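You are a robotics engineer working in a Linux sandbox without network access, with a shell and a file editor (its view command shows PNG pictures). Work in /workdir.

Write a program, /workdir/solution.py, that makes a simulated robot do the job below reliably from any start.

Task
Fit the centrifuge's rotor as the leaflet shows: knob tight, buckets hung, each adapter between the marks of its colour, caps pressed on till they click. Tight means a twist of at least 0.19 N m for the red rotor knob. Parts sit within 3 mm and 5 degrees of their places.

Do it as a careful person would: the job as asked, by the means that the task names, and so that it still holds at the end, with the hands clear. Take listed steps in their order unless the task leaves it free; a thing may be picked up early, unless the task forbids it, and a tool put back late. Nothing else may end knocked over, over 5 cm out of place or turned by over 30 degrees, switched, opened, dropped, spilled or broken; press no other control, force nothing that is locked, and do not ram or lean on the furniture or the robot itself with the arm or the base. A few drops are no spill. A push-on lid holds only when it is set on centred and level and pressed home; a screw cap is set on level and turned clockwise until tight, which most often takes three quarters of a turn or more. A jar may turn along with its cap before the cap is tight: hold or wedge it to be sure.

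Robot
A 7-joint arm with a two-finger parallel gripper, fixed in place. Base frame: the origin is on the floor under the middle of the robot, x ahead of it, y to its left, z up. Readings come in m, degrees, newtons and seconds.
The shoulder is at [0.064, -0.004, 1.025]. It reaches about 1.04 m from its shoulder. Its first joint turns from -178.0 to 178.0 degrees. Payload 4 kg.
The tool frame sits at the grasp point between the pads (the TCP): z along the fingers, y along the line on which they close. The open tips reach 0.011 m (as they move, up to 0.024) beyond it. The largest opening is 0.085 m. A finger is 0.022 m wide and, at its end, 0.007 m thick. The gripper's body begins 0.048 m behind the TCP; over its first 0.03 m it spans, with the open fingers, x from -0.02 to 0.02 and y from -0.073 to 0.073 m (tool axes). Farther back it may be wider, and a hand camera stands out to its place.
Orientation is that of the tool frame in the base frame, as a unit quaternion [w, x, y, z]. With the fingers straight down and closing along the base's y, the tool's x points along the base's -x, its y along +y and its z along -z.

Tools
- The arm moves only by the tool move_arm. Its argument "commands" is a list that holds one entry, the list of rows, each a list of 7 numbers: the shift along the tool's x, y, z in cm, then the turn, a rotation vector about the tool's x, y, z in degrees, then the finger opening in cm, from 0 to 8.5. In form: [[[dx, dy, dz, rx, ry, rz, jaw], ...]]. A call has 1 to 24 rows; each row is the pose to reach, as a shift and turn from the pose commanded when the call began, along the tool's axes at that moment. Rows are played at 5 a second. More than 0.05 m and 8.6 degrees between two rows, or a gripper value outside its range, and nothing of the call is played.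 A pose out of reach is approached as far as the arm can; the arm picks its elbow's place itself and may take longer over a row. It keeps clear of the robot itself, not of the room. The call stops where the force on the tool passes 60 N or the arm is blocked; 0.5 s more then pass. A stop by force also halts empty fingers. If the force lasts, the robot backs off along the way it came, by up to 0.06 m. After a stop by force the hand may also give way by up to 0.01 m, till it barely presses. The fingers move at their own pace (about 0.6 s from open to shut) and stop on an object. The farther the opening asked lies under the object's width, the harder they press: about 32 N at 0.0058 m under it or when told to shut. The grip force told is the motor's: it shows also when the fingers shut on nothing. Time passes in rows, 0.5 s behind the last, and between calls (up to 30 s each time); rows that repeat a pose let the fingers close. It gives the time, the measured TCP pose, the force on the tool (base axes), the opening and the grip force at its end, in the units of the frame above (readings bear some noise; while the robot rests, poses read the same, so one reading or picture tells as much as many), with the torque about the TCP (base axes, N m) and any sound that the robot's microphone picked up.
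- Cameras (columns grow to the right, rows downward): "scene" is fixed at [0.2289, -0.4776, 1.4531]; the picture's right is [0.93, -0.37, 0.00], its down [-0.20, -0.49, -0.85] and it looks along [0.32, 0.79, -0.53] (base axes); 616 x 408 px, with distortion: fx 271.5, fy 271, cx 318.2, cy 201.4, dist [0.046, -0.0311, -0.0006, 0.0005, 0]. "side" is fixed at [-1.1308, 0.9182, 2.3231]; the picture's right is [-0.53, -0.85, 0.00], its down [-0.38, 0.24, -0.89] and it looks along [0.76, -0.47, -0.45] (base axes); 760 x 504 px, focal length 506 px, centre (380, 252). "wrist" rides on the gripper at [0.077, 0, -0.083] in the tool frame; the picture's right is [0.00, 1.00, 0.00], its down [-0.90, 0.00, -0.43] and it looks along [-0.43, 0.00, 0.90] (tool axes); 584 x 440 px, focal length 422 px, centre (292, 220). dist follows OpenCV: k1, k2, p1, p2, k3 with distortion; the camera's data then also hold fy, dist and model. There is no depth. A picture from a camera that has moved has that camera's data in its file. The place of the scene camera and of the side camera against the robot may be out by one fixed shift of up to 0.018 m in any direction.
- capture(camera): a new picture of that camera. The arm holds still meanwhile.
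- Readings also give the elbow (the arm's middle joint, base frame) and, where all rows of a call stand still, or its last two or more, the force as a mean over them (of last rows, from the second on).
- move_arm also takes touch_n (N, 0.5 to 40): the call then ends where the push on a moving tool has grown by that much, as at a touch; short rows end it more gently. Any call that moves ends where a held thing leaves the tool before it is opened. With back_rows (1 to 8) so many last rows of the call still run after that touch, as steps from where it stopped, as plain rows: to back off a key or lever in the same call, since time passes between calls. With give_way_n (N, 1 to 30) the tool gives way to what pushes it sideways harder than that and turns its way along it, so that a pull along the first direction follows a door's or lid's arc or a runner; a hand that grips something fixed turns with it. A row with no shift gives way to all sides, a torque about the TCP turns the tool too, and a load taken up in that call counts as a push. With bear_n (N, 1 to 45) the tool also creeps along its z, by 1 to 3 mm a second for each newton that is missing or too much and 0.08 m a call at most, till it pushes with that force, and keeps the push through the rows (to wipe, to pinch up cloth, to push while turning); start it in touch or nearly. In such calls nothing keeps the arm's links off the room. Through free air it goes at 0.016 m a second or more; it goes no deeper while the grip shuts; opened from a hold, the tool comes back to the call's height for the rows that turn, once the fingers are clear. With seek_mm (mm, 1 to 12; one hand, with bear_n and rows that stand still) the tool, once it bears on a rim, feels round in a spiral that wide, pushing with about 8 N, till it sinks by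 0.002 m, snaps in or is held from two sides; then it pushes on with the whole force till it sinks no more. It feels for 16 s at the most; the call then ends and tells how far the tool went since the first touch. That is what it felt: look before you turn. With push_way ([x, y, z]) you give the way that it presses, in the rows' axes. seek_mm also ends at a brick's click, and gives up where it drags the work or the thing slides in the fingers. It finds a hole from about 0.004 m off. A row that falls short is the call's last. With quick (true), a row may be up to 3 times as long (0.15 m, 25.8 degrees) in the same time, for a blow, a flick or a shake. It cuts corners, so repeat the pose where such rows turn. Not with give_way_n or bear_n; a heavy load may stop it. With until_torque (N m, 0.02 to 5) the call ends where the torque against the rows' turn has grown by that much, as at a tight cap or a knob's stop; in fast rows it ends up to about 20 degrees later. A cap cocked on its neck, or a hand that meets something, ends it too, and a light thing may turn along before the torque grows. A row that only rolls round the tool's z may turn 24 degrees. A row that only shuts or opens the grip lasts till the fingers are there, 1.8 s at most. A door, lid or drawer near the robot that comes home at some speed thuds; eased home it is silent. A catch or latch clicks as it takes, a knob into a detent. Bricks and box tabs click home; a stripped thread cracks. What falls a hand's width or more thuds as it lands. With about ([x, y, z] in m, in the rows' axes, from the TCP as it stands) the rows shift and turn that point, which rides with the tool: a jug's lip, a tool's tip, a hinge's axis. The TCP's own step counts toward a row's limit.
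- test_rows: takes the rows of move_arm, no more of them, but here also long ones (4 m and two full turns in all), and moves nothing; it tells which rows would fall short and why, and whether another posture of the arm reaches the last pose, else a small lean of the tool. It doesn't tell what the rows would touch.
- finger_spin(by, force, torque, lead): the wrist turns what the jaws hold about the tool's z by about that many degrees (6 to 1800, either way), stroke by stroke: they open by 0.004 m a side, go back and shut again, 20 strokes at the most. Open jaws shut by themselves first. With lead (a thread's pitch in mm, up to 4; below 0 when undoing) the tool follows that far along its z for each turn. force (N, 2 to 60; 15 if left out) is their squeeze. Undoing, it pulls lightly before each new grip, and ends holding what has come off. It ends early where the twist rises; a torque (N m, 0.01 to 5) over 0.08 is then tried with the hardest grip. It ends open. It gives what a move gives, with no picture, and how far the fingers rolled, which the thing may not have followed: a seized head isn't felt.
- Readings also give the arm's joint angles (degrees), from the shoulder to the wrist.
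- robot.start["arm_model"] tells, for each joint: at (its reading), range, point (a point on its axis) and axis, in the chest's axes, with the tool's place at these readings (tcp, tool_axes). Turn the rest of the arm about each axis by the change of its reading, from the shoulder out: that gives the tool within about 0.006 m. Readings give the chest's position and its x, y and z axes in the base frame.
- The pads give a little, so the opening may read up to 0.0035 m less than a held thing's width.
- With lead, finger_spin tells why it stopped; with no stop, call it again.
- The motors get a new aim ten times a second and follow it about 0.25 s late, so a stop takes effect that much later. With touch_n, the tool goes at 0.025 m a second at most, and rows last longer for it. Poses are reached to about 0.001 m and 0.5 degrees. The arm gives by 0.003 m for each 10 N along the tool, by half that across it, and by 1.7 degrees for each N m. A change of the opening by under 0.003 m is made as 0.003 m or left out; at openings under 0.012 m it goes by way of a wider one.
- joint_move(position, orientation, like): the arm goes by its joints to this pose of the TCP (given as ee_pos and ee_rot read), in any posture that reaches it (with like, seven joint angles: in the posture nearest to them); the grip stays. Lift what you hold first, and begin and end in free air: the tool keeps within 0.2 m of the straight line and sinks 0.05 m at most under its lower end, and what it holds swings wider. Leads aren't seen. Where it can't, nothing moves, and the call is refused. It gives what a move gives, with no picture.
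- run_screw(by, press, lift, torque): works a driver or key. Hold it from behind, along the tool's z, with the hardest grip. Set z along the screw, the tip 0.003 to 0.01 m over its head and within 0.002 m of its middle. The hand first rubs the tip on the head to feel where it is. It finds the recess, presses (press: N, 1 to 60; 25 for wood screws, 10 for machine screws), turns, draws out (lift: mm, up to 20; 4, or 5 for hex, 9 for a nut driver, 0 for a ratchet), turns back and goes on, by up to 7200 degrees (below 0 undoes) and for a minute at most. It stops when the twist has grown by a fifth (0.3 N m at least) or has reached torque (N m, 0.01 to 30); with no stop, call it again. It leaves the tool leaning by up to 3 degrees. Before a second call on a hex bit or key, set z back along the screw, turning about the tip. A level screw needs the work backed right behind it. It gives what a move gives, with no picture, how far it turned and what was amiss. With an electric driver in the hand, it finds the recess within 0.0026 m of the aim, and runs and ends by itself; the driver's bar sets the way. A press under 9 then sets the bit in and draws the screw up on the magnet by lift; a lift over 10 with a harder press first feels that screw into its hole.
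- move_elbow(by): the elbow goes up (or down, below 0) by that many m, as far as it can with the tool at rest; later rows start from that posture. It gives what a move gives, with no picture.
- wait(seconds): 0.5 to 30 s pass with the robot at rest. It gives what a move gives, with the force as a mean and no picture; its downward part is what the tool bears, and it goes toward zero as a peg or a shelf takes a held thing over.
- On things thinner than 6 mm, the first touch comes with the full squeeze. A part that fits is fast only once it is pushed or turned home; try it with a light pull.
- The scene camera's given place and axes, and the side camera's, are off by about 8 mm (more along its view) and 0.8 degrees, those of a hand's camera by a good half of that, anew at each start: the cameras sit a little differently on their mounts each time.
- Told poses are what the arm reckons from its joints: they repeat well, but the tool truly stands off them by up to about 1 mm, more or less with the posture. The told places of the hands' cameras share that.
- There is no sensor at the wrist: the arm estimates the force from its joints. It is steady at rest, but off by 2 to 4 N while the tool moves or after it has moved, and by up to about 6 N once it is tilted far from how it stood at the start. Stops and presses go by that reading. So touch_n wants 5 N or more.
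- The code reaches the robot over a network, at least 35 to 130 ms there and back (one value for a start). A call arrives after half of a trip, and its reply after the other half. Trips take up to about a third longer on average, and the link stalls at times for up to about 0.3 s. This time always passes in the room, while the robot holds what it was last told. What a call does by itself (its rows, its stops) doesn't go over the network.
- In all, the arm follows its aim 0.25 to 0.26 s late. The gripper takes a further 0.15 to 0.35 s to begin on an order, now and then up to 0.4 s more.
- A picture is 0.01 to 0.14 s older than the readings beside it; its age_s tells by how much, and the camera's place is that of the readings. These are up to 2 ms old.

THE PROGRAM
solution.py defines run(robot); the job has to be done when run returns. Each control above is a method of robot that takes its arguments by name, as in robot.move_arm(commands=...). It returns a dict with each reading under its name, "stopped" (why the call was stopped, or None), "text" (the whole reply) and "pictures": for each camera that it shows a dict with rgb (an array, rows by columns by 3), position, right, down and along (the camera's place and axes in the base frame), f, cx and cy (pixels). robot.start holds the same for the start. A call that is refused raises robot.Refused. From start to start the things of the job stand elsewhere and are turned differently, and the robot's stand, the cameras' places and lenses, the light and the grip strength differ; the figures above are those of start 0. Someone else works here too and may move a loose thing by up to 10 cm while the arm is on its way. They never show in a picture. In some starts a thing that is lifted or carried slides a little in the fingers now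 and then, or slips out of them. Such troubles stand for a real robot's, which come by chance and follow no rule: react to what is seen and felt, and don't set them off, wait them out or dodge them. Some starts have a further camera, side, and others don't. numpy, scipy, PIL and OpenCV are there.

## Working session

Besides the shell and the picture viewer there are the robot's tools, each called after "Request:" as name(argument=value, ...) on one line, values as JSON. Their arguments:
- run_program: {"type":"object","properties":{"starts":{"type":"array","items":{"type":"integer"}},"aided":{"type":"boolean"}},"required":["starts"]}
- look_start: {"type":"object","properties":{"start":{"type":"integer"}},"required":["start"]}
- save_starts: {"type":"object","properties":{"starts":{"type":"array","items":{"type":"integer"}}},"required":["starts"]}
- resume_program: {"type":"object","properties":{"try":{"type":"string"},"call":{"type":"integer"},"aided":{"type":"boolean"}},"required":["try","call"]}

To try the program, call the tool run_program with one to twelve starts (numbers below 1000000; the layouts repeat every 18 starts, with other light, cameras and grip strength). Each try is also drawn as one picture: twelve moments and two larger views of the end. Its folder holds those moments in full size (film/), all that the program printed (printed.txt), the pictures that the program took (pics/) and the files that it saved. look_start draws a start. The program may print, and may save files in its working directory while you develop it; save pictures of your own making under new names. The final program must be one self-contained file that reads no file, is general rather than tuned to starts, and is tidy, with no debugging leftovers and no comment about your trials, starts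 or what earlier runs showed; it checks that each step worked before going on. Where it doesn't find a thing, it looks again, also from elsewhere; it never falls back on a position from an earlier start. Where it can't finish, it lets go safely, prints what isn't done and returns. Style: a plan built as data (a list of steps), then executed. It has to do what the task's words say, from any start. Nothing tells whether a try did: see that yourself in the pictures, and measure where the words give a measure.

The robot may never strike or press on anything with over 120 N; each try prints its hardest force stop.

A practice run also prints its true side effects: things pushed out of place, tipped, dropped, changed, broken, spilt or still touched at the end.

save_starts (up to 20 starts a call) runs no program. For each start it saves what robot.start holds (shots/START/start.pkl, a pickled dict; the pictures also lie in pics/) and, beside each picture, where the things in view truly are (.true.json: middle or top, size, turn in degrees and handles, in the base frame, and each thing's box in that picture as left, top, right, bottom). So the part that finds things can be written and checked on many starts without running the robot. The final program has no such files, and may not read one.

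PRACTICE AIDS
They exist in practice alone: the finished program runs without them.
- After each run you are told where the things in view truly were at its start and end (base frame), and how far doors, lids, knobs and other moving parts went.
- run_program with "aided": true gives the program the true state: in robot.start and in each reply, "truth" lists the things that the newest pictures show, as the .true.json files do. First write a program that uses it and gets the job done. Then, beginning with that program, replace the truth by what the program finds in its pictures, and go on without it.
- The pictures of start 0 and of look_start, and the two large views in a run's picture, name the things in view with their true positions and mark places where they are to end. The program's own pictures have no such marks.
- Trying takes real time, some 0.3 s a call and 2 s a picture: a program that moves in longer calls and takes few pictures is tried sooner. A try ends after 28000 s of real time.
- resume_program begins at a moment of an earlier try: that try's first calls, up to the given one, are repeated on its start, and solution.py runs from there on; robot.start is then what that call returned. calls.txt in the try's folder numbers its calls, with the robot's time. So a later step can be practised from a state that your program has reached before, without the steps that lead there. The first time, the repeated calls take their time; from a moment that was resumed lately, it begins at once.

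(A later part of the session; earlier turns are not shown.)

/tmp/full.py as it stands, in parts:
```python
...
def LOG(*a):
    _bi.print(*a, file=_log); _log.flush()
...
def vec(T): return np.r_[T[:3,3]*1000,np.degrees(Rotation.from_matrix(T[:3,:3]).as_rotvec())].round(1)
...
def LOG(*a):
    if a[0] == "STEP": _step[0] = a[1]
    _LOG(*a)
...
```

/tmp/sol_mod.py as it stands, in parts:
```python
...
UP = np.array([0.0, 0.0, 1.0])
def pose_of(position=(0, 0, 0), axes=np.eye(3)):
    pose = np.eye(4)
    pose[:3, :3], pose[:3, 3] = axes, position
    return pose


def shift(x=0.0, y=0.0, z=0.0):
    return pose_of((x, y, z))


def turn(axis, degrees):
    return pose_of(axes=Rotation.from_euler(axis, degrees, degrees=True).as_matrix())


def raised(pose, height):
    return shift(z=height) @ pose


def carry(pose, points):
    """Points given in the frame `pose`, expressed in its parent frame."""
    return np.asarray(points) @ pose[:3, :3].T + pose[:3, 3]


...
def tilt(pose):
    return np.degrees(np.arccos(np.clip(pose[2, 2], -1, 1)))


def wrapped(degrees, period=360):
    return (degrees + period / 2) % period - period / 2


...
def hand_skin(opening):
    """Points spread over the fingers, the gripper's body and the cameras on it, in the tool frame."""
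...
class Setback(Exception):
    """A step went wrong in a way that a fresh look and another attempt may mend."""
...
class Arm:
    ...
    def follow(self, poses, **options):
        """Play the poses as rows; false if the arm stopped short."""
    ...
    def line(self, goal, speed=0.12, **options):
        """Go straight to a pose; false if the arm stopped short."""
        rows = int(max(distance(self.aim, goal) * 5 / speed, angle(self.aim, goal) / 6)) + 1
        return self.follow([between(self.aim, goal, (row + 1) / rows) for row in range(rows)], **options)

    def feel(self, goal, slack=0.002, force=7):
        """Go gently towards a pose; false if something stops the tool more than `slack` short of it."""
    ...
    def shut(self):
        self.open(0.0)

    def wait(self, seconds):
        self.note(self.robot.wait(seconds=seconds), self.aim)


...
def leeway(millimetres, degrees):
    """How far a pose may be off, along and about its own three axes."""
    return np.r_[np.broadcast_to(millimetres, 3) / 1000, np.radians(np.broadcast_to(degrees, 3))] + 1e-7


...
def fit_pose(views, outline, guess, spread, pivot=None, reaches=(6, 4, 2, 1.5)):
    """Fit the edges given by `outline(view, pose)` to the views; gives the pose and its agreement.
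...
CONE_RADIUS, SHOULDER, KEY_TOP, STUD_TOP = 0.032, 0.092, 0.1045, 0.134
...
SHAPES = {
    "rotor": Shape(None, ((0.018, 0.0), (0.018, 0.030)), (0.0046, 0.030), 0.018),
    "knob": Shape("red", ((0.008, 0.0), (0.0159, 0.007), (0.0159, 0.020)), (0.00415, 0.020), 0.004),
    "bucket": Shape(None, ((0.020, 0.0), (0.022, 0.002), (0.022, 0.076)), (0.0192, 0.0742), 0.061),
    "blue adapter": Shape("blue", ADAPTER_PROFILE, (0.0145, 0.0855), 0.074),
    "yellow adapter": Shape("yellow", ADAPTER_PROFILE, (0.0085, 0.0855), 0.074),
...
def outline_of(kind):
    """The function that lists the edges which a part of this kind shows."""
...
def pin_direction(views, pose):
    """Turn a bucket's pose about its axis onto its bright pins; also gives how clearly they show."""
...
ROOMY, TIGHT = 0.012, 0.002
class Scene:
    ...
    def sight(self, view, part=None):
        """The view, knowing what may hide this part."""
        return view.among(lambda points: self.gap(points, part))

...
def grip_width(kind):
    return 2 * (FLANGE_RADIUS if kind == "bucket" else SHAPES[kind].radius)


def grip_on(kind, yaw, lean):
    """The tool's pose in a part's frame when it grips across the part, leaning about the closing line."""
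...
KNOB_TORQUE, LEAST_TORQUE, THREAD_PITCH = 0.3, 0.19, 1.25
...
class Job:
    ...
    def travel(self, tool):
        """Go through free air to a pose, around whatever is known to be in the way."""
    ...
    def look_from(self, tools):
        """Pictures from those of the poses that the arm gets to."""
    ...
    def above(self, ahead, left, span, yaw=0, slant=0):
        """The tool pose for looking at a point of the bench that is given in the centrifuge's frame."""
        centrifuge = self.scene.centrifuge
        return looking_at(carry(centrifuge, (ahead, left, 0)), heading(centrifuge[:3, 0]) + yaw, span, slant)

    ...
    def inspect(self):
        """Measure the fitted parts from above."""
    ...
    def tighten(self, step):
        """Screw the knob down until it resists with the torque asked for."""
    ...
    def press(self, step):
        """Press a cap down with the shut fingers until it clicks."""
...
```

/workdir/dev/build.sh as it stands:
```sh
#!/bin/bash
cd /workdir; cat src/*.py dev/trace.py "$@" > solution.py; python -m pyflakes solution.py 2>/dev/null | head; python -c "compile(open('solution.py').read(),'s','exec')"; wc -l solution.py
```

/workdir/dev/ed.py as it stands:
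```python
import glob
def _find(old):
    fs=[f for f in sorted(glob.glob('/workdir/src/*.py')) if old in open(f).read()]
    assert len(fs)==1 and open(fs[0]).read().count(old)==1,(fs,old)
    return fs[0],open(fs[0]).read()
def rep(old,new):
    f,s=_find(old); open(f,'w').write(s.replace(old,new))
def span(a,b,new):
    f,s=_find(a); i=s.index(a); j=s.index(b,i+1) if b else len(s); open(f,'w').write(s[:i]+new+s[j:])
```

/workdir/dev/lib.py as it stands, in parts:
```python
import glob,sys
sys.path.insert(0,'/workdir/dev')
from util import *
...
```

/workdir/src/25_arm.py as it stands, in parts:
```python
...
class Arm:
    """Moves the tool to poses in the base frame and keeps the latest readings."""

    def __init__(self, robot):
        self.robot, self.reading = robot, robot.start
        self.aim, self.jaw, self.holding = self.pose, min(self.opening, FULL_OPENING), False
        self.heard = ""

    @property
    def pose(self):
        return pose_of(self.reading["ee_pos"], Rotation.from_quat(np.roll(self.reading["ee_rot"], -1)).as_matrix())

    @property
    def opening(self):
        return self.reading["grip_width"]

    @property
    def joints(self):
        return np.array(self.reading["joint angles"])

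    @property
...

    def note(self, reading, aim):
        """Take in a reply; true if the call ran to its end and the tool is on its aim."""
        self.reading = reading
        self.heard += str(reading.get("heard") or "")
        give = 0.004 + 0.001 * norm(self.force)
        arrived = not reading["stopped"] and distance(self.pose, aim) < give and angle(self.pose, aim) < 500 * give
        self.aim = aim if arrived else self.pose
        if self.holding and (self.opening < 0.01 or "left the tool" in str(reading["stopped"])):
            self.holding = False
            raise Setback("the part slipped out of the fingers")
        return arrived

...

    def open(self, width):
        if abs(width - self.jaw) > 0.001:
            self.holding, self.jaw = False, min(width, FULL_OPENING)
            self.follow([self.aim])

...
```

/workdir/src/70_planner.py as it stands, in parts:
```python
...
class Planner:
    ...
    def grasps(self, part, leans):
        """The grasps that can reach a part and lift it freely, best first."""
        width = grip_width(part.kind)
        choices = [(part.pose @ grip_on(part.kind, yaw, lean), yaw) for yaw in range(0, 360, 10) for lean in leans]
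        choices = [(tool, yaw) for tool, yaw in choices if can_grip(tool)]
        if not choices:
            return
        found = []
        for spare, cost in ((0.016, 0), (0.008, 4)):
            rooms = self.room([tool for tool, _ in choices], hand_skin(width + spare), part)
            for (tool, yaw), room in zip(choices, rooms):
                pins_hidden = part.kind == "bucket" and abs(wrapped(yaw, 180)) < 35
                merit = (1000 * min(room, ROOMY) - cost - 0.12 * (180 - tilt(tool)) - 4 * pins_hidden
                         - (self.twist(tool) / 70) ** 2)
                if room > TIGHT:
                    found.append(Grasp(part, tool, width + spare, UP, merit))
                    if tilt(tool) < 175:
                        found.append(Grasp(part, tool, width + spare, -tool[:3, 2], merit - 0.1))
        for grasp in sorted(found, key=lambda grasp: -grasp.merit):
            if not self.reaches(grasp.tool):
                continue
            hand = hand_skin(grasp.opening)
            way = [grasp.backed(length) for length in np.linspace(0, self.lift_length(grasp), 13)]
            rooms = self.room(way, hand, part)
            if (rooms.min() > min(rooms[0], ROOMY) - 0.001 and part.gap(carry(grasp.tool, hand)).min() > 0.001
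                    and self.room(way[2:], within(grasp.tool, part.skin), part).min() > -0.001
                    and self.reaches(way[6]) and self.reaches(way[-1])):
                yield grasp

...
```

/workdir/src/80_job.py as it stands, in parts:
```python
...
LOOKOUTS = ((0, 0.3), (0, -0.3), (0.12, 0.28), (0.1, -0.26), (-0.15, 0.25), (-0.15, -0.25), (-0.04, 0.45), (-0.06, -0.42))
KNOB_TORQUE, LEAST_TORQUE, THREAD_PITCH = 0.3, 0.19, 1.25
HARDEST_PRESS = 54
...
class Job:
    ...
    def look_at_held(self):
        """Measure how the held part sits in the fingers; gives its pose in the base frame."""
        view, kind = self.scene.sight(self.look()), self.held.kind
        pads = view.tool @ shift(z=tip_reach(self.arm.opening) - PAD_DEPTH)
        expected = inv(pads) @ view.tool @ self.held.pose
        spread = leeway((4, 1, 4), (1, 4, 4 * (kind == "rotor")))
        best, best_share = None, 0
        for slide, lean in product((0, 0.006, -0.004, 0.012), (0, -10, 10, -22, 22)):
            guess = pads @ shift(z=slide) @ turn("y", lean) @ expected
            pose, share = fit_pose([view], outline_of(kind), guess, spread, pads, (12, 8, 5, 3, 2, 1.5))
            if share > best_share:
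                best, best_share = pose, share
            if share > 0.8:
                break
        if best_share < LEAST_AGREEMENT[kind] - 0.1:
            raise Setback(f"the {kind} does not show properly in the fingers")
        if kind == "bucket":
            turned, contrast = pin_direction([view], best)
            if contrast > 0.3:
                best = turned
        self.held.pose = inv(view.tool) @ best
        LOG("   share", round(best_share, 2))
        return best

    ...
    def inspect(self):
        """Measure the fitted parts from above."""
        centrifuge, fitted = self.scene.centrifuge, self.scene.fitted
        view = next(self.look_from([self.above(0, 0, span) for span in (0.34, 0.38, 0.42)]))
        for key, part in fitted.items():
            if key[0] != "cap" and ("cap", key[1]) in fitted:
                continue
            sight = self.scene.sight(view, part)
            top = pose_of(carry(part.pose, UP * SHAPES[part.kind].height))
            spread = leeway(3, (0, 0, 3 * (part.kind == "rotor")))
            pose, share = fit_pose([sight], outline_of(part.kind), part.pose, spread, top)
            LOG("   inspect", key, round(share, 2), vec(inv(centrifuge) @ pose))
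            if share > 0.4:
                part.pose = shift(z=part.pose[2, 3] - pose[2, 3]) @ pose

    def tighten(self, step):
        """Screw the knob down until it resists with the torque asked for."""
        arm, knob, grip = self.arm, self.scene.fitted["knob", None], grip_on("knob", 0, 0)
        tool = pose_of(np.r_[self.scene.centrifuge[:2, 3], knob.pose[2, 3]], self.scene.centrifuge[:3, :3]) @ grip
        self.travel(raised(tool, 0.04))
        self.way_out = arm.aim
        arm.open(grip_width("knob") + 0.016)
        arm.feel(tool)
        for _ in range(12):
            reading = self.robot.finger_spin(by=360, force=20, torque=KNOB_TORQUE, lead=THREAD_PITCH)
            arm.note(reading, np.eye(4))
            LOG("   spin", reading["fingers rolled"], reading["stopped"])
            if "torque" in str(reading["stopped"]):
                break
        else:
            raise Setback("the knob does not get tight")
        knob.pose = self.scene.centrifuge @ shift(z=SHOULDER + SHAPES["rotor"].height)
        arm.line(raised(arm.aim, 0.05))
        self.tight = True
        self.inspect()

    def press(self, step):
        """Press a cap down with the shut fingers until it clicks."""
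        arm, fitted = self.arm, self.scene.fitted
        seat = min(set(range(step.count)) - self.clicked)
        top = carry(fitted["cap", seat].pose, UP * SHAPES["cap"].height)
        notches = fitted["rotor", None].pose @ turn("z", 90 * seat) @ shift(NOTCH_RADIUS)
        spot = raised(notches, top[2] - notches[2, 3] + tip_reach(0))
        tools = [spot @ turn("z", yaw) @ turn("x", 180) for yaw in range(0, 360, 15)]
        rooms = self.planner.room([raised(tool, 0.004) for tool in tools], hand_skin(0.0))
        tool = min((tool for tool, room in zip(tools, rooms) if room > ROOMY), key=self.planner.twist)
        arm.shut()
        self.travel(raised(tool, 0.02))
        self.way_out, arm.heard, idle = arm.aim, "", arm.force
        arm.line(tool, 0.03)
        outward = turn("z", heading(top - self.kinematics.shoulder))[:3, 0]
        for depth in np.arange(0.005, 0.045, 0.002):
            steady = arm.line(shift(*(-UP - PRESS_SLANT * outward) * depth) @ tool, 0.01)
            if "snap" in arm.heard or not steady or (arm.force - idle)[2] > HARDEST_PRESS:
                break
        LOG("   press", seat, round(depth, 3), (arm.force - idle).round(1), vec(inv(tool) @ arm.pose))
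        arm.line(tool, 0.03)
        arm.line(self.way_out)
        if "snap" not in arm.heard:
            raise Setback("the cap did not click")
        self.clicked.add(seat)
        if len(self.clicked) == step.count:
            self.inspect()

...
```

```bash
cd /workdir && cat > /tmp/e.py <<'E'
import sys; sys.path.insert(0,'/workdir/dev')
from ed import *
rep('''        if kind == "bucket":
            turned, contrast = pin_direction([view], best)
            if contrast > 0.3:
                best = turned
''','')
rep('''                pins_hidden = part.kind == "bucket" and abs(wrapped(yaw, 180)) < 35
                merit = (1000 * min(room, ROOMY) - cost - 0.12 * (180 - tilt(tool)) - 4 * pins_hidden
                         - (self.twist(tool) / 70) ** 2)
''','''                merit = 1000 * min(room, ROOMY) - cost - 0.12 * (180 - tilt(tool)) - (self.twist(tool) / 70) ** 2
''')
span('''        choices = [(part.pose @ grip_on(part.kind, yaw, lean), yaw)''','''                merit = 1000''','''        tools = [part.pose @ grip_on(part.kind, yaw, lean) for yaw in range(0, 360, 10) for lean in leans]
        tools, found = list(filter(can_grip, tools)), []
        if not tools:
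            return
        for spare, cost in ((0.016, 0), (0.008, 4)):
            for tool, room in zip(tools, self.room(tools, hand_skin(width + spare), part)):
''')
span('''    def tighten(self, step):''','''    def press(self, step):''','''    def tighten(self, step):
        """Screw the knob down, and feel that it then resists with more than the torque asked for."""
        arm, knob, centrifuge = self.arm, self.scene.fitted["knob", None], self.scene.centrifuge
        tool = raised(centrifuge, knob.pose[2, 3] - self.scene.bench) @ grip_on("knob", 180, 0)
        self.travel(raised(tool, 0.04))
        self.way_out = arm.aim
        arm.open(grip_width("knob") + 0.016)
        arm.feel(tool)
        if not any(arm.spin(360, KNOB_TORQUE, THREAD_PITCH) for _ in range(12)):
            raise Setback("the knob does not get tight")
        arm.shut()
        arm.wait(0.5)
        gripped, idle = arm.aim, arm.twist
        for roll in np.arange(0.5, 6, 0.5):
            arm.follow([gripped @ turn("z", roll)] * 4)
            LOG("   twist", roll, round(arm.twist - idle, 2))
            self.tight = arm.twist - idle > LEAST_TORQUE + TORQUE_NOISE
            if self.tight:
                break
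        arm.open(grip_width("knob") + 0.016)
        arm.line(raised(arm.aim, 0.05))
        self.way_out = None
        knob.pose = centrifuge @ shift(z=SHOULDER + SHAPES["rotor"].height)
        self.inspect()
        if not self.tight:
            raise Setback("the knob still turns too lightly")

''')
rep('KNOB_TORQUE, LEAST_TORQUE, THREAD_PITCH = 0.3, 0.19, 1.25','LEAST_TORQUE, KNOB_TORQUE, TORQUE_NOISE, THREAD_PITCH = 0.19, 0.3, 0.12, 1.25')
rep('''    def note(self, reading, aim):''','''    @property
    def twist(self):
        return self.reading["moment"][2]

    def note(self, reading, aim):''')
rep('''    def open(self, width):''','''    def spin(self, degrees, torque, pitch):
        """Screw down what stands between the fingers; true once it resists with this torque."""
        self.reading = self.robot.finger_spin(by=degrees, force=20, torque=torque, lead=pitch)
        self.aim, self.jaw = self.pose, self.opening
        return "torque" in str(self.reading["stopped"])

    def open(self, width):''')
span('''        view = next(self.look_from([self.above(0, 0, span)''','''    def tighten''','''        tools = [self.above(0, 0, span) @ shift(y=side) for span in (0.34, 0.38, 0.42) for side in (0.045, -0.045)]
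        views = list(islice(self.look_from(tools), 2))
        for key, part in fitted.items():
            if key[0] != "cap" and ("cap", key[1]) in fitted:
                continue
            sights = [self.scene.sight(view, part) for view in views]
            top = pose_of(carry(part.pose, UP * SHAPES[part.kind].height))
            spread = leeway(8, (1, 1, 3 * (part.kind == "rotor")))
            pose, share = fit_pose(sights, outline_of(part.kind), part.pose, spread, top)
            LOG("   inspect", key, round(share, 2), vec(inv(centrifuge) @ pose))
            if share > 0.4:
                part.pose = shift(z=part.pose[2, 3] - pose[2, 3]) @ fit_pose(sights, outline_of(part.kind), part.pose, leeway(3, (0, 0, 3 * (part.kind == "rotor"))), top)[0]

''')
E
python /tmp/e.py && dev/build.sh && grep -n "M " runs/011_start3/log.txt | cut -c1-140 | head -5
```

```text
1501 solution.py
1:1 move_arm  t 304.0 [0.5048, 0.2856, 0.8905] F [0.5, 1.1, 0.7] M 0.12 w 0.0308 q [46, 38, 23, 84, -16, 61, -106]  
2:2 wait {'seconds': 0.5} t 305.1 [0.5048, 0.2856, 0.8905] F [0.7, 1.0, 0.7] M 0.12 w 0.0308 q [46, 38, 23, 84, -16, 61, -106]  
3:3 move_arm  t 305.8 [0.5048, 0.2856, 0.8905] F [0.9, 0.9, 0.9] M 0.31 w 0.0308 q [46, 38, 23, 84, -16, 61, -106]  
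5:4 move_arm  t 306.6 [0.5048, 0.2856, 0.8905] F [0.9, 1.0, 0.6] M 0.31 w 0.0308 q [46, 38, 23, 84, -16, 61, -106]  
7:5 move_arm  t 307.3 [0.5048, 0.2857, 0.8905] F [1.4, 0.8, 1.2] M 0.39 w 0.0308 q [46, 38, 23, 84, -16, 61, -107]  
```

Request:
run_program(starts=[5,7,8,9,11,12,13,14], aided=true)

```text
start 5: the program ran to its end; ended at 704 s after 249 calls; force stops 0; side effects: spin bucket0 on the floor; picture: runs/013_start5/film.png
truly, at the start (base frame, m): rotor middle [0.229, 0.437, 0.755], turned 35.0 degrees; rotor bucket middle [0.472, 0.044, 0.778], turned -57.0 degrees; rotor bucket middle [0.536, -0.026, 0.778], turned -50.0 degrees; blue tube adapter middle [0.373, 0.643, 0.783], turned 55.0 degrees; rotor bucket middle [0.548, 0.141, 0.778], turned -61.0 degrees; yellow tube adapter middle [0.275, 0.679, 0.783], turned -46.0 degrees; rotor bucket middle [0.605, 0.061, 0.778], turned -18.0 degrees; blue tube adapter middle [0.161, 0.614, 0.783], turned -76.0 degrees; red rotor knob middle [0.095, 0.535, 0.75], turned -74.0 degrees; green bucket cap middle [0.685, 0.252, 0.753], turned 34.0 degrees; green bucket cap middle [0.69, 0.124, 0.753], turned -40.0 degrees; green bucket cap middle [0.622, -0.059, 0.753], turned -42.0 degrees; green bucket cap middle [0.766, 0.035, 0.753], turned -46.0 degrees; swing-out centrifuge lid middle [0.587, 0.429, 1.038], turned to 115.0 degrees (shut 0.0, open 115.0)
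truly, at the end (base frame, m): rotor middle [0.444, 0.308, 0.847], turned -48.0 degrees; yellow tube adapter middle [0.524, 0.529, 0.783], turned -89.0 degrees; rotor bucket middle [0.404, 0.355, 0.828], turned -48.0 degrees; blue tube adapter middle [0.373, 0.643, 0.783], turned 55.0 degrees; rotor bucket middle [0.486, 0.262, 0.828], turned -49.0 degrees; yellow tube adapter middle [0.275, 0.679, 0.783], turned -46.0 degrees; rotor bucket middle [0.491, 0.349, 0.828], turned -137.0 degrees; blue tube adapter middle [0.161, 0.614, 0.783], turned -76.0 degrees; red rotor knob middle [0.444, 0.308, 0.872], turned -128.0 degrees; green bucket cap middle [0.685, 0.252, 0.753], turned 34.0 degrees; green bucket cap middle [0.69, 0.124, 0.753], turned -40.0 degrees; green bucket cap middle [0.622, -0.059, 0.753], turned -42.0 degrees; green bucket cap middle [0.766, 0.035, 0.753], turned -46.0 degrees
truly, parts that move: swing-out centrifuge lid turns from 0 (shut) to 115 (open) degrees: 115 at the start, 115 to 115 on the way, 115 at the end
hang the buckets: the part slipped out of the fingers
hang the buckets: no bucket was found that can be taken
hang the buckets: no bucket was found that can be taken
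hang the buckets: no bucket was found that can be taken
hang the buckets: no bucket was found that can be taken
hang the buckets: no bucket was found that can be taken
Not done: hang the buckets
calls 249 cpu 56

start 7: the program ran to its end; ended at 1010 s after 566 calls; force stops 0; side effects: none; picture: runs/013_start7/film.png
truly, at the start (base frame, m): rotor middle [0.233, 0.425, 0.755], turned -64.0 degrees; rotor bucket middle [0.473, 0.008, 0.778], turned -50.0 degrees; yellow tube adapter middle [0.377, 0.497, 0.783], turned -77.0 degrees; rotor bucket middle [0.53, -0.035, 0.778], turned -50.0 degrees; blue tube adapter middle [0.339, 0.571, 0.783], turned -72.0 degrees; rotor bucket middle [0.535, 0.075, 0.778], turned -69.0 degrees; yellow tube adapter middle [0.281, 0.63, 0.783], turned -138.0 degrees; rotor bucket middle [0.622, 0.04, 0.778], turned -64.0 degrees; blue tube adapter middle [0.15, 0.595, 0.783], turned -69.0 degrees; red rotor knob middle [0.06, 0.508, 0.75], turned -52.0 degrees; green bucket cap middle [0.685, 0.24, 0.753], turned -66.0 degrees; green bucket cap middle [0.586, 0.186, 0.753], turned -62.0 degrees; green bucket cap middle [0.592, -0.094, 0.753], turned 154.0 degrees; green bucket cap middle [0.716, -0.054, 0.753], turned -39.0 degrees; swing-out centrifuge lid middle [0.583, 0.392, 1.038], turned to 115.0 degrees (shut 0.0, open 115.0)
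truly, at the end (base frame, m): rotor middle [0.438, 0.272, 0.847], turned -52.0 degrees; rotor bucket middle [0.4, 0.319, 0.828], turned -52.0 degrees; rotor bucket middle [0.39, 0.232, 0.828], turned 39.0 degrees; blue tube adapter middle [0.391, 0.232, 0.837], turned -93.0 degrees; rotor bucket middle [0.488, 0.309, 0.828], turned -142.0 degrees; rotor bucket middle [0.477, 0.223, 0.828], turned -51.0 degrees; red rotor knob middle [0.438, 0.272, 0.872], turned -112.0 degrees; green bucket cap middle [0.399, 0.319, 0.873], turned 75.0 degrees; green bucket cap middle [0.586, 0.186, 0.753], turned -62.0 degrees; green bucket cap middle [0.488, 0.309, 0.873], turned 33.0 degrees; green bucket cap middle [0.478, 0.223, 0.874], turned -19.0 degrees; swing-out centrifuge lid middle [0.583, 0.392, 1.038], turned to 115.0 degrees (shut 0.0, open 115.0)
truly, parts that move: swing-out centrifuge lid turns from 0 (shut) to 115 (open) degrees: 115 at the start, 115 to 115 on the way, 115 at the end
tighten the knob: the knob still turns too lightly
tighten the knob: the knob still turns too lightly
set the caps on: the cap does not go down into its place
set the caps on: the cap does not go down into its place
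set the caps on: the cap does not go down into its place
set the caps on: no cap was found that can be taken
set the caps on: no cap was found that can be taken
set the caps on: no cap was found that can be taken
set the caps on: no cap was found that can be taken
set the caps on: no cap was found that can be taken
Not done: set the caps on
calls 566 cpu 103

start 8: the program ran to its end; ended at 1081 s after 623 calls; force stops 0; side effects: spin cap1 is still touched; picture: runs/013_start8/film.png
truly, at the start (base frame, m): rotor middle [0.205, 0.504, 0.755], turned -47.0 degrees; rotor bucket middle [0.476, 0.16, 0.778], turned -53.0 degrees; yellow tube adapter middle [0.347, 0.577, 0.783], turned -58.0 degrees; rotor bucket middle [0.565, 0.076, 0.778], turned -46.0 degrees; blue tube adapter middle [0.42, 0.646, 0.783], turned -56.0 degrees; rotor bucket middle [0.538, 0.217, 0.778], turned -39.0 degrees; yellow tube adapter middle [0.248, 0.728, 0.783], turned -57.0 degrees; rotor bucket middle [0.604, 0.152, 0.778], turned -43.0 degrees; blue tube adapter middle [0.125, 0.614, 0.783], turned 151.0 degrees; red rotor knob middle [0.023, 0.532, 0.75], turned -38.0 degrees; green bucket cap middle [0.623, 0.252, 0.753], turned -51.0 degrees; green bucket cap middle [0.7, 0.358, 0.753], turned 26.0 degrees; green bucket cap middle [0.626, -0.011, 0.753], turned -59.0 degrees; green bucket cap middle [0.72, 0.212, 0.753], turned -25.0 degrees; swing-out centrifuge lid middle [0.561, 0.49, 1.038], turned to 115.0 degrees (shut 0.0, open 115.0)
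truly, at the end (base frame, m): rotor middle [0.43, 0.357, 0.847], turned -44.0 degrees; rotor bucket middle [0.474, 0.401, 0.828], turned -134.0 degrees; rotor bucket middle [0.386, 0.4, 0.828], turned -44.0 degrees; rotor bucket middle [0.388, 0.311, 0.828], turned 47.0 degrees; rotor bucket middle [0.475, 0.314, 0.828], turned -42.0 degrees; red rotor knob middle [0.429, 0.357, 0.872], turned -92.0 degrees; green bucket cap middle [0.475, 0.314, 0.874], turned -12.0 degrees; green bucket cap middle [0.388, 0.311, 0.877], turned -154.0 degrees; green bucket cap middle [0.474, 0.401, 0.874], turned 141.0 degrees; green bucket cap middle [0.386, 0.4, 0.874], turned 55.0 degrees; swing-out centrifuge lid middle [0.561, 0.49, 1.038], turned to 115.0 degrees (shut 0.0, open 115.0)
truly, parts that move: swing-out centrifuge lid turns from 0 (shut) to 115 (open) degrees: 115 at the start, 115 to 115 on the way, 115 at the end
tighten the knob: the knob still turns too lightly
hang the buckets: things have moved around the bucket
set the caps on: the cap does not go down into its place
set the caps on: the cap does not go down into its place
set the caps on: the cap does not go down into its place
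set the caps on: the cap does not go down into its place
set the caps on: the cap does not go down into its place
Not done: set the caps on
calls 623 cpu 92

start 9: the program ran to its end; ended at 960 s after 566 calls; force stops 0; side effects: spin cap0 is still touched; picture: runs/013_start9/film.png
truly, at the start (base frame, m): rotor middle [0.242, 0.416, 0.755], turned -70.0 degrees; rotor bucket middle [0.461, 0.051, 0.778], turned -7.0 degrees; yellow tube adapter middle [0.398, 0.497, 0.783], turned -61.0 degrees; rotor bucket middle [0.539, -0.026, 0.778], turned -50.0 degrees; blue tube adapter middle [0.368, 0.571, 0.783], turned -149.0 degrees; rotor bucket middle [0.56, 0.128, 0.778], turned -27.0 degrees; yellow tube adapter middle [0.247, 0.643, 0.783], turned -59.0 degrees; rotor bucket middle [0.629, 0.042, 0.778], turned -57.0 degrees; blue tube adapter middle [0.192, 0.615, 0.783], turned -41.0 degrees; red rotor knob middle [0.13, 0.537, 0.75], turned -20.0 degrees; green bucket cap middle [0.698, 0.246, 0.753], turned -45.0 degrees; green bucket cap middle [0.724, 0.083, 0.753], turned -46.0 degrees; green bucket cap middle [0.59, -0.11, 0.753], turned -36.0 degrees; green bucket cap middle [0.708, -0.064, 0.753], turned 20.0 degrees; swing-out centrifuge lid middle [0.598, 0.392, 1.038], turned to 115.0 degrees (shut 0.0, open 115.0)
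truly, at the end (base frame, m): rotor middle [0.452, 0.276, 0.847], turned -50.0 degrees; rotor bucket middle [0.497, 0.316, 0.828], turned -139.0 degrees; yellow tube adapter middle [0.49, 0.227, 0.837], turned -120.0 degrees; rotor bucket middle [0.491, 0.227, 0.828], turned -48.0 degrees; blue tube adapter middle [0.498, 0.317, 0.837], turned 36.0 degrees; rotor bucket middle [0.403, 0.236, 0.831], turned 40.0 degrees; yellow tube adapter middle [0.411, 0.323, 0.837], turned -81.0 degrees; rotor bucket middle [0.411, 0.323, 0.828], turned -50.0 degrees; blue tube adapter middle [0.402, 0.235, 0.84], turned -79.0 degrees; red rotor knob middle [0.452, 0.275, 0.872], turned -62.0 degrees; green bucket cap middle [0.403, 0.236, 0.876], turned 59.0 degrees; green bucket cap middle [0.49, 0.227, 0.874], turned -45.0 degrees; green bucket cap middle [0.497, 0.317, 0.874], turned 164.0 degrees; green bucket cap middle [0.411, 0.323, 0.874], turned 100.0 degrees; swing-out centrifuge lid middle [0.598, 0.392, 1.038], turned to 115.0 degrees (shut 0.0, open 115.0)
truly, parts that move: swing-out centrifuge lid turns from 0 (shut) to 115 (open) degrees: 115 at the start, 115 to 115 on the way, 115 at the end
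set the caps on: the cap does not go down into its place
set the caps on: the cap does not go down into its place
set the caps on: the cap does not go down into its place
set the caps on: the cap does not go down into its place
set the caps on: the cap does not go down into its place
Not done: set the caps on
calls 566 cpu 77

start 11: the program ran to its end; ended at 623 s after 268 calls; force stops 0; side effects: none; picture: runs/013_start11/film.png
truly, at the start (base frame, m): rotor middle [0.203, 0.458, 0.755], turned -35.0 degrees; rotor bucket middle [0.476, 0.175, 0.778], turned -57.0 degrees; rotor bucket middle [0.562, 0.138, 0.778], turned -47.0 degrees; blue tube adapter middle [0.264, 0.577, 0.783], turned -3.0 degrees; rotor bucket middle [0.531, 0.249, 0.778], turned -20.0 degrees; yellow tube adapter middle [0.171, 0.678, 0.783], turned -39.0 degrees; rotor bucket middle [0.632, 0.226, 0.778], turned -43.0 degrees; blue tube adapter middle [0.119, 0.639, 0.783], turned -15.0 degrees; red rotor knob middle [0.06, 0.515, 0.75], turned 82.0 degrees; green bucket cap middle [0.701, 0.413, 0.753], turned -33.0 degrees; green bucket cap middle [0.747, 0.317, 0.753], turned -113.0 degrees; green bucket cap middle [0.663, 0.018, 0.753], turned -48.0 degrees; green bucket cap middle [0.714, 0.183, 0.753], turned -24.0 degrees
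truly, at the end (base frame, m): rotor middle [0.437, 0.387, 0.847], turned -37.0 degrees; rotor bucket middle [0.475, 0.437, 0.828], turned -126.0 degrees; yellow tube adapter middle [0.485, 0.589, 0.783], turned -7.0 degrees; rotor bucket middle [0.486, 0.349, 0.828], turned -36.0 degrees; blue tube adapter middle [0.475, 0.437, 0.837], turned 177.0 degrees; rotor bucket middle [0.401, 0.338, 0.828], turned 53.0 degrees; yellow tube adapter middle [0.486, 0.348, 0.837], turned -79.0 degrees; rotor bucket middle [0.388, 0.425, 0.828], turned -36.0 degrees; blue tube adapter middle [0.401, 0.338, 0.837], turned -63.0 degrees; red rotor knob middle [0.437, 0.388, 0.872], turned 35.0 degrees; green bucket cap middle [0.701, 0.413, 0.753], turned -33.0 degrees; green bucket cap middle [0.747, 0.317, 0.753], turned -113.0 degrees; green bucket cap middle [0.663, 0.018, 0.753], turned -48.0 degrees; green bucket cap middle [0.714, 0.183, 0.753], turned -24.0 degrees; swing-out centrifuge lid middle [0.555, 0.533, 1.038], turned to 115.0 degrees (shut 0.0, open 115.0); leaflet middle [0.315, 0.835, 0.873], turned -58.0 degrees
truly, parts that move: swing-out centrifuge lid turns from 0 (shut) to 115 (open) degrees: 115 at the start, 115 to 115 on the way, 115 at the end
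put the yellow adapters between the yellow marks: no yellow adapter was found that can be taken
put the yellow adapters between the yellow marks: no yellow adapter was found that can be taken
put the yellow adapters between the yellow marks: no yellow adapter was found that can be taken
put the yellow adapters between the yellow marks: no yellow adapter was found that can be taken
put the yellow adapters between the yellow marks: no yellow adapter was found that can be taken
Not done: put the yellow adapters between the yellow marks
calls 268 cpu 67

start 12: the program ran to its end; ended at 832 s after 379 calls; force stops 0; side effects: none; picture: runs/013_start12/film.png
truly, at the start (base frame, m): rotor middle [0.287, 0.429, 0.755], turned -30.0 degrees; rotor bucket middle [0.567, 0.101, 0.778], turned -26.0 degrees; yellow tube adapter middle [0.421, 0.588, 0.783], turned -17.0 degrees; rotor bucket middle [0.673, 0.051, 0.778], turned -28.0 degrees; blue tube adapter middle [0.36, 0.557, 0.783], turned -149.0 degrees; rotor bucket middle [0.644, 0.183, 0.778], turned -33.0 degrees; yellow tube adapter middle [0.368, 0.641, 0.783], turned -29.0 degrees; rotor bucket middle [0.726, 0.127, 0.778], turned -10.0 degrees; blue tube adapter middle [0.259, 0.617, 0.783], turned 57.0 degrees; red rotor knob middle [0.113, 0.505, 0.75], turned -21.0 degrees; green bucket cap middle [0.771, 0.37, 0.753], turned -23.0 degrees; green bucket cap middle [0.712, 0.235, 0.753], turned -42.0 degrees; green bucket cap middle [0.73, -0.042, 0.753], turned -60.0 degrees; green bucket cap middle [0.804, 0.188, 0.753], turned -33.0 degrees
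truly, at the end (base frame, m): rotor middle [0.526, 0.33, 0.847], turned -40.0 degrees; rotor bucket middle [0.479, 0.371, 0.828], turned -39.0 degrees; rotor bucket middle [0.566, 0.378, 0.828], turned -131.0 degrees; rotor bucket middle [0.573, 0.29, 0.828], turned -40.0 degrees; rotor bucket middle [0.484, 0.283, 0.828], turned -130.0 degrees; blue tube adapter middle [0.485, 0.283, 0.837], turned 16.0 degrees; red rotor knob middle [0.526, 0.33, 0.872], turned -64.0 degrees; green bucket cap middle [0.771, 0.37, 0.753], turned -23.0 degrees; green bucket cap middle [0.573, 0.29, 0.874], turned 58.0 degrees; green bucket cap middle [0.566, 0.378, 0.873], turned -180.0 degrees; green bucket cap middle [0.479, 0.371, 0.874], turned 8.0 degrees; swing-out centrifuge lid middle [0.647, 0.473, 1.038], turned to 115.0 degrees (shut 0.0, open 115.0)
truly, parts that move: swing-out centrifuge lid turns from 0 (shut) to 115 (open) degrees: 115 at the start, 115 to 115 on the way, 115 at the end
set the caps on: no cap was found that can be taken
set the caps on: no cap was found that can be taken
set the caps on: no cap was found that can be taken
set the caps on: no cap was found that can be taken
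set the caps on: no cap was found that can be taken
Not done: set the caps on
calls 379 cpu 119

start 13: the program ran to its end; ended at 1001 s after 620 calls; force stops 0; side effects: spin cap0 is still touched; picture: runs/013_start13/film.png
truly, at the start (base frame, m): rotor middle [0.31, 0.435, 0.755], turned -50.0 degrees; rotor bucket middle [0.503, 0.092, 0.778], turned -51.0 degrees; yellow tube adapter middle [0.429, 0.521, 0.783], turned -47.0 degrees; rotor bucket middle [0.569, -0.012, 0.778], turned -37.0 degrees; blue tube adapter middle [0.369, 0.551, 0.783], turned 168.0 degrees; rotor bucket middle [0.576, 0.157, 0.778], turned -21.0 degrees; yellow tube adapter middle [0.296, 0.678, 0.783], turned -48.0 degrees; rotor bucket middle [0.64, 0.064, 0.778], turned -28.0 degrees; blue tube adapter middle [0.197, 0.554, 0.783], turned 80.0 degrees; red rotor knob middle [0.111, 0.496, 0.75], turned -14.0 degrees; green bucket cap middle [0.728, 0.218, 0.753], turned 166.0 degrees; green bucket cap middle [0.763, 0.09, 0.753], turned -46.0 degrees; green bucket cap middle [0.63, -0.067, 0.753], turned -34.0 degrees; green bucket cap middle [0.834, 0.046, 0.753], turned -28.0 degrees
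truly, at the end (base frame, m): rotor middle [0.491, 0.306, 0.847], turned -51.0 degrees; rotor bucket middle [0.531, 0.26, 0.828], turned -50.0 degrees; yellow tube adapter middle [0.451, 0.354, 0.837], turned -103.0 degrees; rotor bucket middle [0.54, 0.346, 0.828], turned -141.0 degrees; blue tube adapter middle [0.445, 0.267, 0.837], turned 166.0 degrees; rotor bucket middle [0.445, 0.267, 0.828], turned 39.0 degrees; yellow tube adapter middle [0.531, 0.259, 0.837], turned -90.0 degrees; rotor bucket middle [0.451, 0.354, 0.828], turned -51.0 degrees; blue tube adapter middle [0.54, 0.346, 0.837], turned -121.0 degrees; red rotor knob middle [0.491, 0.307, 0.872], turned -53.0 degrees; green bucket cap middle [0.451, 0.355, 0.878], turned -95.0 degrees; green bucket cap middle [0.531, 0.26, 0.874], turned -68.0 degrees; green bucket cap middle [0.54, 0.346, 0.873], turned -156.0 degrees; green bucket cap middle [0.834, 0.046, 0.753], turned -28.0 degrees; swing-out centrifuge lid middle [0.633, 0.43, 1.038], turned to 115.0 degrees (shut 0.0, open 115.0); leaflet middle [0.556, 0.747, 0.873], turned -30.0 degrees
truly, parts that move: swing-out centrifuge lid turns from 0 (shut) to 115 (open) degrees: 115 at the start, 115 to 115 on the way, 115 at the end
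set the caps on: the cap does not go down into its place
set the caps on: the cap does not go down into its place
set the caps on: the cap does not go down into its place
set the caps on: the cap does not go down into its place
set the caps on: the cap does not go down into its place
set the caps on: the cap does not go down into its place
Not done: set the caps on
calls 620 cpu 97

start 14: the program ran to its end; ended at 181 s after 77 calls; force stops 0; side effects: none; picture: runs/013_start14/film.png
truly, at the start (base frame, m): rotor middle [0.27, 0.321, 0.755], turned 2.0 degrees; rotor bucket middle [0.542, -0.016, 0.778], turned -56.0 degrees; yellow tube adapter middle [0.455, 0.443, 0.783], turned -46.0 degrees; rotor bucket middle [0.61, -0.06, 0.778], turned -31.0 degrees; blue tube adapter middle [0.395, 0.418, 0.783], turned -180.0 degrees; rotor bucket middle [0.63, 0.06, 0.778], turned -40.0 degrees; yellow tube adapter middle [0.27, 0.523, 0.783], turned -42.0 degrees; rotor bucket middle [0.696, -0.005, 0.778], turned -58.0 degrees; blue tube adapter middle [0.335, 0.464, 0.783], turned -45.0 degrees; red rotor knob middle [0.224, 0.485, 0.75], turned -74.0 degrees; green bucket cap middle [0.741, 0.262, 0.753], turned -34.0 degrees; green bucket cap middle [0.777, 0.056, 0.753], turned -13.0 degrees; green bucket cap middle [0.699, -0.151, 0.753], turned -69.0 degrees; green bucket cap middle [0.83, -0.052, 0.753], turned -61.0 degrees; swing-out centrifuge lid middle [0.639, 0.348, 1.038], turned to 115.0 degrees (shut 0.0, open 115.0)
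truly, at the end (base frame, m): rotor middle [0.505, 0.218, 0.847], turned -45.0 degrees; rotor bucket middle [0.542, -0.016, 0.778], turned -56.0 degrees; yellow tube adapter middle [0.455, 0.443, 0.783], turned -46.0 degrees; rotor bucket middle [0.61, -0.06, 0.778], turned -31.0 degrees; blue tube adapter middle [0.395, 0.418, 0.783], turned -180.0 degrees; rotor bucket middle [0.63, 0.06, 0.778], turned -40.0 degrees; yellow tube adapter middle [0.27, 0.523, 0.783], turned -42.0 degrees; rotor bucket middle [0.696, -0.005, 0.778], turned -58.0 degrees; blue tube adapter middle [0.335, 0.464, 0.783], turned -45.0 degrees; red rotor knob middle [0.439, 0.563, 0.75], turned -26.0 degrees; green bucket cap middle [0.741, 0.262, 0.753], turned -34.0 degrees; green bucket cap middle [0.777, 0.056, 0.753], turned -13.0 degrees; green bucket cap middle [0.699, -0.151, 0.753], turned -69.0 degrees; green bucket cap middle [0.83, -0.052, 0.753], turned -61.0 degrees; leaflet middle [0.539, 0.648, 0.873], turned -60.0 degrees; swing-out centrifuge lid middle [0.639, 0.348, 1.038], turned to 115.0 degrees (shut 0.0, open 115.0)
truly, parts that move: swing-out centrifuge lid turns from 0 (shut) to 115 (open) degrees: 115 at the start, 115 to 115 on the way, 115 at the end
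set the knob on the stud: the part slipped out of the fingers
set the knob on the stud: no knob was found that can be taken
set the knob on the stud: no knob was found that can be taken
set the knob on the stud: no knob was found that can be taken
set the knob on the stud: no knob was found that can be taken
Not done: set the knob on the stud
calls 77 cpu 18
```

```bash
cd /workdir && cat > dev/lg.sh <<'E'
#!/bin/bash
# lg.sh RUN from to : compact log between call numbers
awk -v a=$2 -v b=$3 '/^[0-9]+ /{n=$1} n>=a && n<=b' /workdir/runs/$1/log.txt | sed -e 's/ q \[[^]]*\]//' -e "s/{'touch_n': 7}/touch/" -e 's/: the force on the tool.*//' -e 's/ t [0-9.]* / /' -e 's/  */ /g' -e "s/capture .*/cap/" | cut -c1-${4:-170}
E
chmod +x dev/lg.sh; grep -h "twist [0-9.]* -\?[0-9.]*$" runs/013_start7/log.txt | grep -v grasp | tr '\n' ';' | sed 's/ *twist//g'; echo; for s in 5 8 9 11 12 13; do grep -h "^   twist" runs/013_start$s/log.txt | tr '\n' ';' | sed 's/ *twist//g'; echo; done; grep -n -B1 "PRINT" runs/013_start{5,7,8,9,13,14}/log.txt | grep -v PRINT | grep -o "start[0-9]*/log.txt-[0-9]*-.\{20\}" | head -40
```

```text
 0.5 0.2; 1.0 0.18; 1.5 0.24; 2.0 0.24; 2.5 0.21; 3.0 0.22; 3.5 0.24; 4.0 0.25; 4.5 0.2; 5.0 0.19; 5.5 0.25; 0.5 0.05; 1.0 0.1; 1.5 0.2; 2.0 0.21; 2.5 0.12; 3.0 0.24; 3.5 0.26; 4.0 0.19; 4.5 0.1; 5.0 0.27; 5.5 0.29; 0.5 0.24; 1.0 0.26; 1.5 0.51;
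 0.5 0.16; 1.0 0.24; 1.5 0.33;
 0.5 0.15; 1.0 0.22; 1.5 0.17; 2.0 0.19; 2.5 0.23; 3.0 0.17; 3.5 0.13; 4.0 0.1; 4.5 0.16; 5.0 0.14; 5.5 0.08; 0.5 0.05; 1.0 0.33;
 0.5 0.27; 1.0 0.23; 1.5 0.28; 2.0 0.25; 2.5 0.27; 3.0 0.14; 3.5 0.28; 4.0 0.51;
 0.5 0.17; 1.0 0.27; 1.5 0.3; 2.0 0.36;
 0.5 0.22; 1.0 0.31; 1.5 0.36;
 0.5 0.22; 1.0 0.27; 1.5 0.25; 2.0 0.22; 2.5 0.25; 3.0 0.27; 3.5 0.22; 4.0 0.25; 4.5 0.32;
start5/log.txt-183-119 move_arm  t 388.
start5/log.txt-295-STEP hang the bucket
start5/log.txt-321-STEP hang the bucket
start5/log.txt-347-STEP hang the bucket
start5/log.txt-373-STEP hang the bucket
start5/log.txt-399-STEP hang the bucket
start7/log.txt-148-   inspect ('knob', 
start7/log.txt-190-   inspect ('knob', 
start7/log.txt-758-439 move_arm  t 883.
start7/log.txt-826-479 move_arm  t 916.
start7/log.txt-894-519 move_arm  t 949.
start7/log.txt-967-   grasp cap [  59. 
start7/log.txt-974-   grasp cap [  59. 
start7/log.txt-981-   grasp cap [  59. 
start7/log.txt-988-   grasp cap [  59. 
start7/log.txt-995-   grasp cap [  59. 
start8/log.txt-154-   inspect ('knob', 
start8/log.txt-232-   loose cap(-122,-3
start8/log.txt-796-460 move_arm  t 930.
start8/log.txt-865-501 move_arm  t 974.
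start8/log.txt-934-542 move_arm  t 1010
start8/log.txt-1002-582 move_arm  t 1045
start8/log.txt-1071-623 move_arm  t 1081
start9/log.txt-719-410 move_arm  t 829.
start9/log.txt-786-449 move_arm  t 861.
start9/log.txt-853-488 move_arm  t 894.
start9/log.txt-920-527 move_arm  t 926.
start9/log.txt-987-566 move_arm  t 959.
start13/log.txt-576-332 move_arm  t 704.
start13/log.txt-786-452 move_arm  t 850.
start13/log.txt-856-494 move_arm  t 887.
start13/log.txt-926-536 move_arm  t 924.
start13/log.txt-996-578 move_arm  t 962.
start13/log.txt-1066-620 move_arm  t 1000
start14/log.txt-76-52 joint_move  t 91.
start14/log.txt-88-   grasp knob [194. 
start14/log.txt-99-   grasp knob [194. 
start14/log.txt-110-   grasp knob [194. 
start14/log.txt-121-   grasp knob [194. 
```

```bash
cd /workdir && grep -A3 "finger_spin.*torque asked" runs/013_start7/log.txt | sed -e 's/ q \[[^]]*\]//' | cut -c1-200; n=$(awk '/^[0-9]+ /{n=$1} /PRINT set the caps/{print n; exit}' runs/013_start13/log.txt); dev/lg.sh 013_start13 $((n-42)) $((n-22))
```

```text
79 finger_spin {'by': 360, 'force': 20, 'torque': 0.3, 'lead': 1.25} t 316.4 [0.4381, 0.2707, 0.8931] F [0.2, 0.2, -0.2] M 0.03 w 0.048  the twist at the wrist rose to the torque asked for
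80 move_arm  t 318.1 [0.4381, 0.2706, 0.8931] F [0.1, 0.1, -0.1] M 0.03 w 0.032  
81 wait {'seconds': 0.5} t 319.1 [0.4381, 0.2706, 0.8931] F [0.1, 0.2, 0.1] M 0.03 w 0.032  
82 move_arm  t 320.5 [0.4381, 0.2706, 0.8931] F [0.2, 0.1, -0.5] M 0.23 w 0.032  
--
105 finger_spin {'by': 360, 'force': 20, 'torque': 0.3, 'lead': 1.25} t 370.4 [0.4385, 0.2715, 0.888] F [1.3, 0.0, -0.7] M -0.01 w 0.0477  the twist at the wrist rose to the torque asked for
106 move_arm  t 371.8 [0.4385, 0.2715, 0.8881] F [1.4, -0.1, -0.6] M 0.01 w 0.032  
107 wait {'seconds': 0.5} t 372.8 [0.4385, 0.2715, 0.8881] F [1.5, 0.0, -0.5] M 0.11 w 0.032  
108 move_arm  t 374.2 [0.4384, 0.2715, 0.8881] F [1.6, 0.0, -0.8] M 0.16 w 0.0317  
--
131 finger_spin {'by': 360, 'force': 20, 'torque': 0.3, 'lead': 1.25} t 418.7 [0.4385, 0.2711, 0.8877] F [1.1, -0.2, -0.6] M -0.05 w 0.0477  the twist at the wrist rose to the torque asked for
132 move_arm  t 419.9 [0.4384, 0.2712, 0.8878] F [0.8, -0.1, -0.4] M -0.04 w 0.0317  
133 wait {'seconds': 0.5} t 420.9 [0.4385, 0.2712, 0.8878] F [0.6, -0.1, -0.1] M -0.07 w 0.0317  
134 move_arm  t 422.3 [0.4385, 0.2712, 0.8878] F [1.3, -0.6, -0.4] M 0.17 w 0.0317  
290 cap
 loose cap(-142,-372) cap(120,-223) cap(87,-423) cap(62,-342) missing {}
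291 move_arm [0.6302, -0.0665, 0.7643] F [0.7, -0.3, -0.8] M 0.01 w 0.0508 
292 move_arm [0.6313, -0.0665, 0.7706] F [-0.1, -0.2, -2.7] M 0.01 w 0.0508 
293 move_arm [0.6309, -0.0664, 0.937] F [0.1, -0.7, -1.5] M -0.02 w 0.0508 
294 cap
 share 0.84
 held cap in cf [-141.1 -373.4 173.4 -1.5 -2.6 -41.3] in hand [ 0.9 -0.2 10.7] [-2.9 -0. ]
295 joint_move [0.5407, 0.3488, 0.936] F [0.3, -0.1, -0.5] M -0.02 w 0.0508 
296 cap
 share 0.97
 held cap in cf [ 63.5 -0.7 171.5 2.1 0.7 -140.9] in hand [ 1. -0.3 11. ] [-1.2 -0. ]
297 move_arm [0.5401, 0.3496, 0.9056] F [1.0, -0.1, -0.6] M 0.06 w 0.0508 
298 cap
 share 0.89
 held cap in cf [ 63.3 -0.3 141.6 0.1 0.1 -141.4] in hand [ 0.9 -0.3 10.9] [-1.2 -0.3]
299 move_arm touch [0.5403, 0.349, 0.8852] F [-0.5, -0.1, 0.1] M 0.03 w 0.0508 stopped in row 7
300 move_arm touch [0.5404, 0.3489, 0.8851] F [0.0, -1.1, 0.4] M 0.05 w 0.0508 stopped in row 2
301 cap
 share 0.86
 held cap in cf [ 62.9 -0.9 121.5 -0.2 -0.3 -141.4] in hand [ 0.8 -0.4 10.8] [-1.4 -0.1]
302 move_arm [0.5404, 0.3488, 0.8881] F [0.3, 0.9, -1.4] M -0.03 w 0.0508 
303 move_arm [0.5404, 0.3498, 0.9051] F [-0.2, -0.3, -2.4] M 0.03 w 0.0508 
304 cap
 share 0.86
 held cap in cf [ 63.1 -0.3 140.7 -0. 0. -140.9] in hand [ 0.9 -0.3 10.8] [-1.3 -0.3]
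305 move_arm touch [0.5403, 0.3489, 0.8852] F [-1.0, -0.4, 1.3] M 0.0 w 0.0508 stopped in row 6
306 move_arm touch [0.5402, 0.3489, 0.8851] F [0.2, 1.8, 1.5] M 0.01 w 0.0508 stopped in row 2
307 cap
 share 0.86
 held cap in cf [ 63.1 -0.5 120.9 0.9 0. -140.9] in hand [ 0.7 -0.3 11.1] [-0.5 -0.2]
308 move_arm [0.5395, 0.3496, 0.8881] F [1.2, 0.7, -2.5] M 0.08 w 0.0508 
309 move_arm [0.5402, 0.3497, 0.9052] F [0.9, -0.4, -0.2] M 0.02 w 0.0508 
310 cap
 share 0.86
 held cap in cf [ 62.9 0.1 140.9 -0.7 0.2 -141.4] in hand [ 0.8 -0.4 10.9] [-1.2 -0.3]
```

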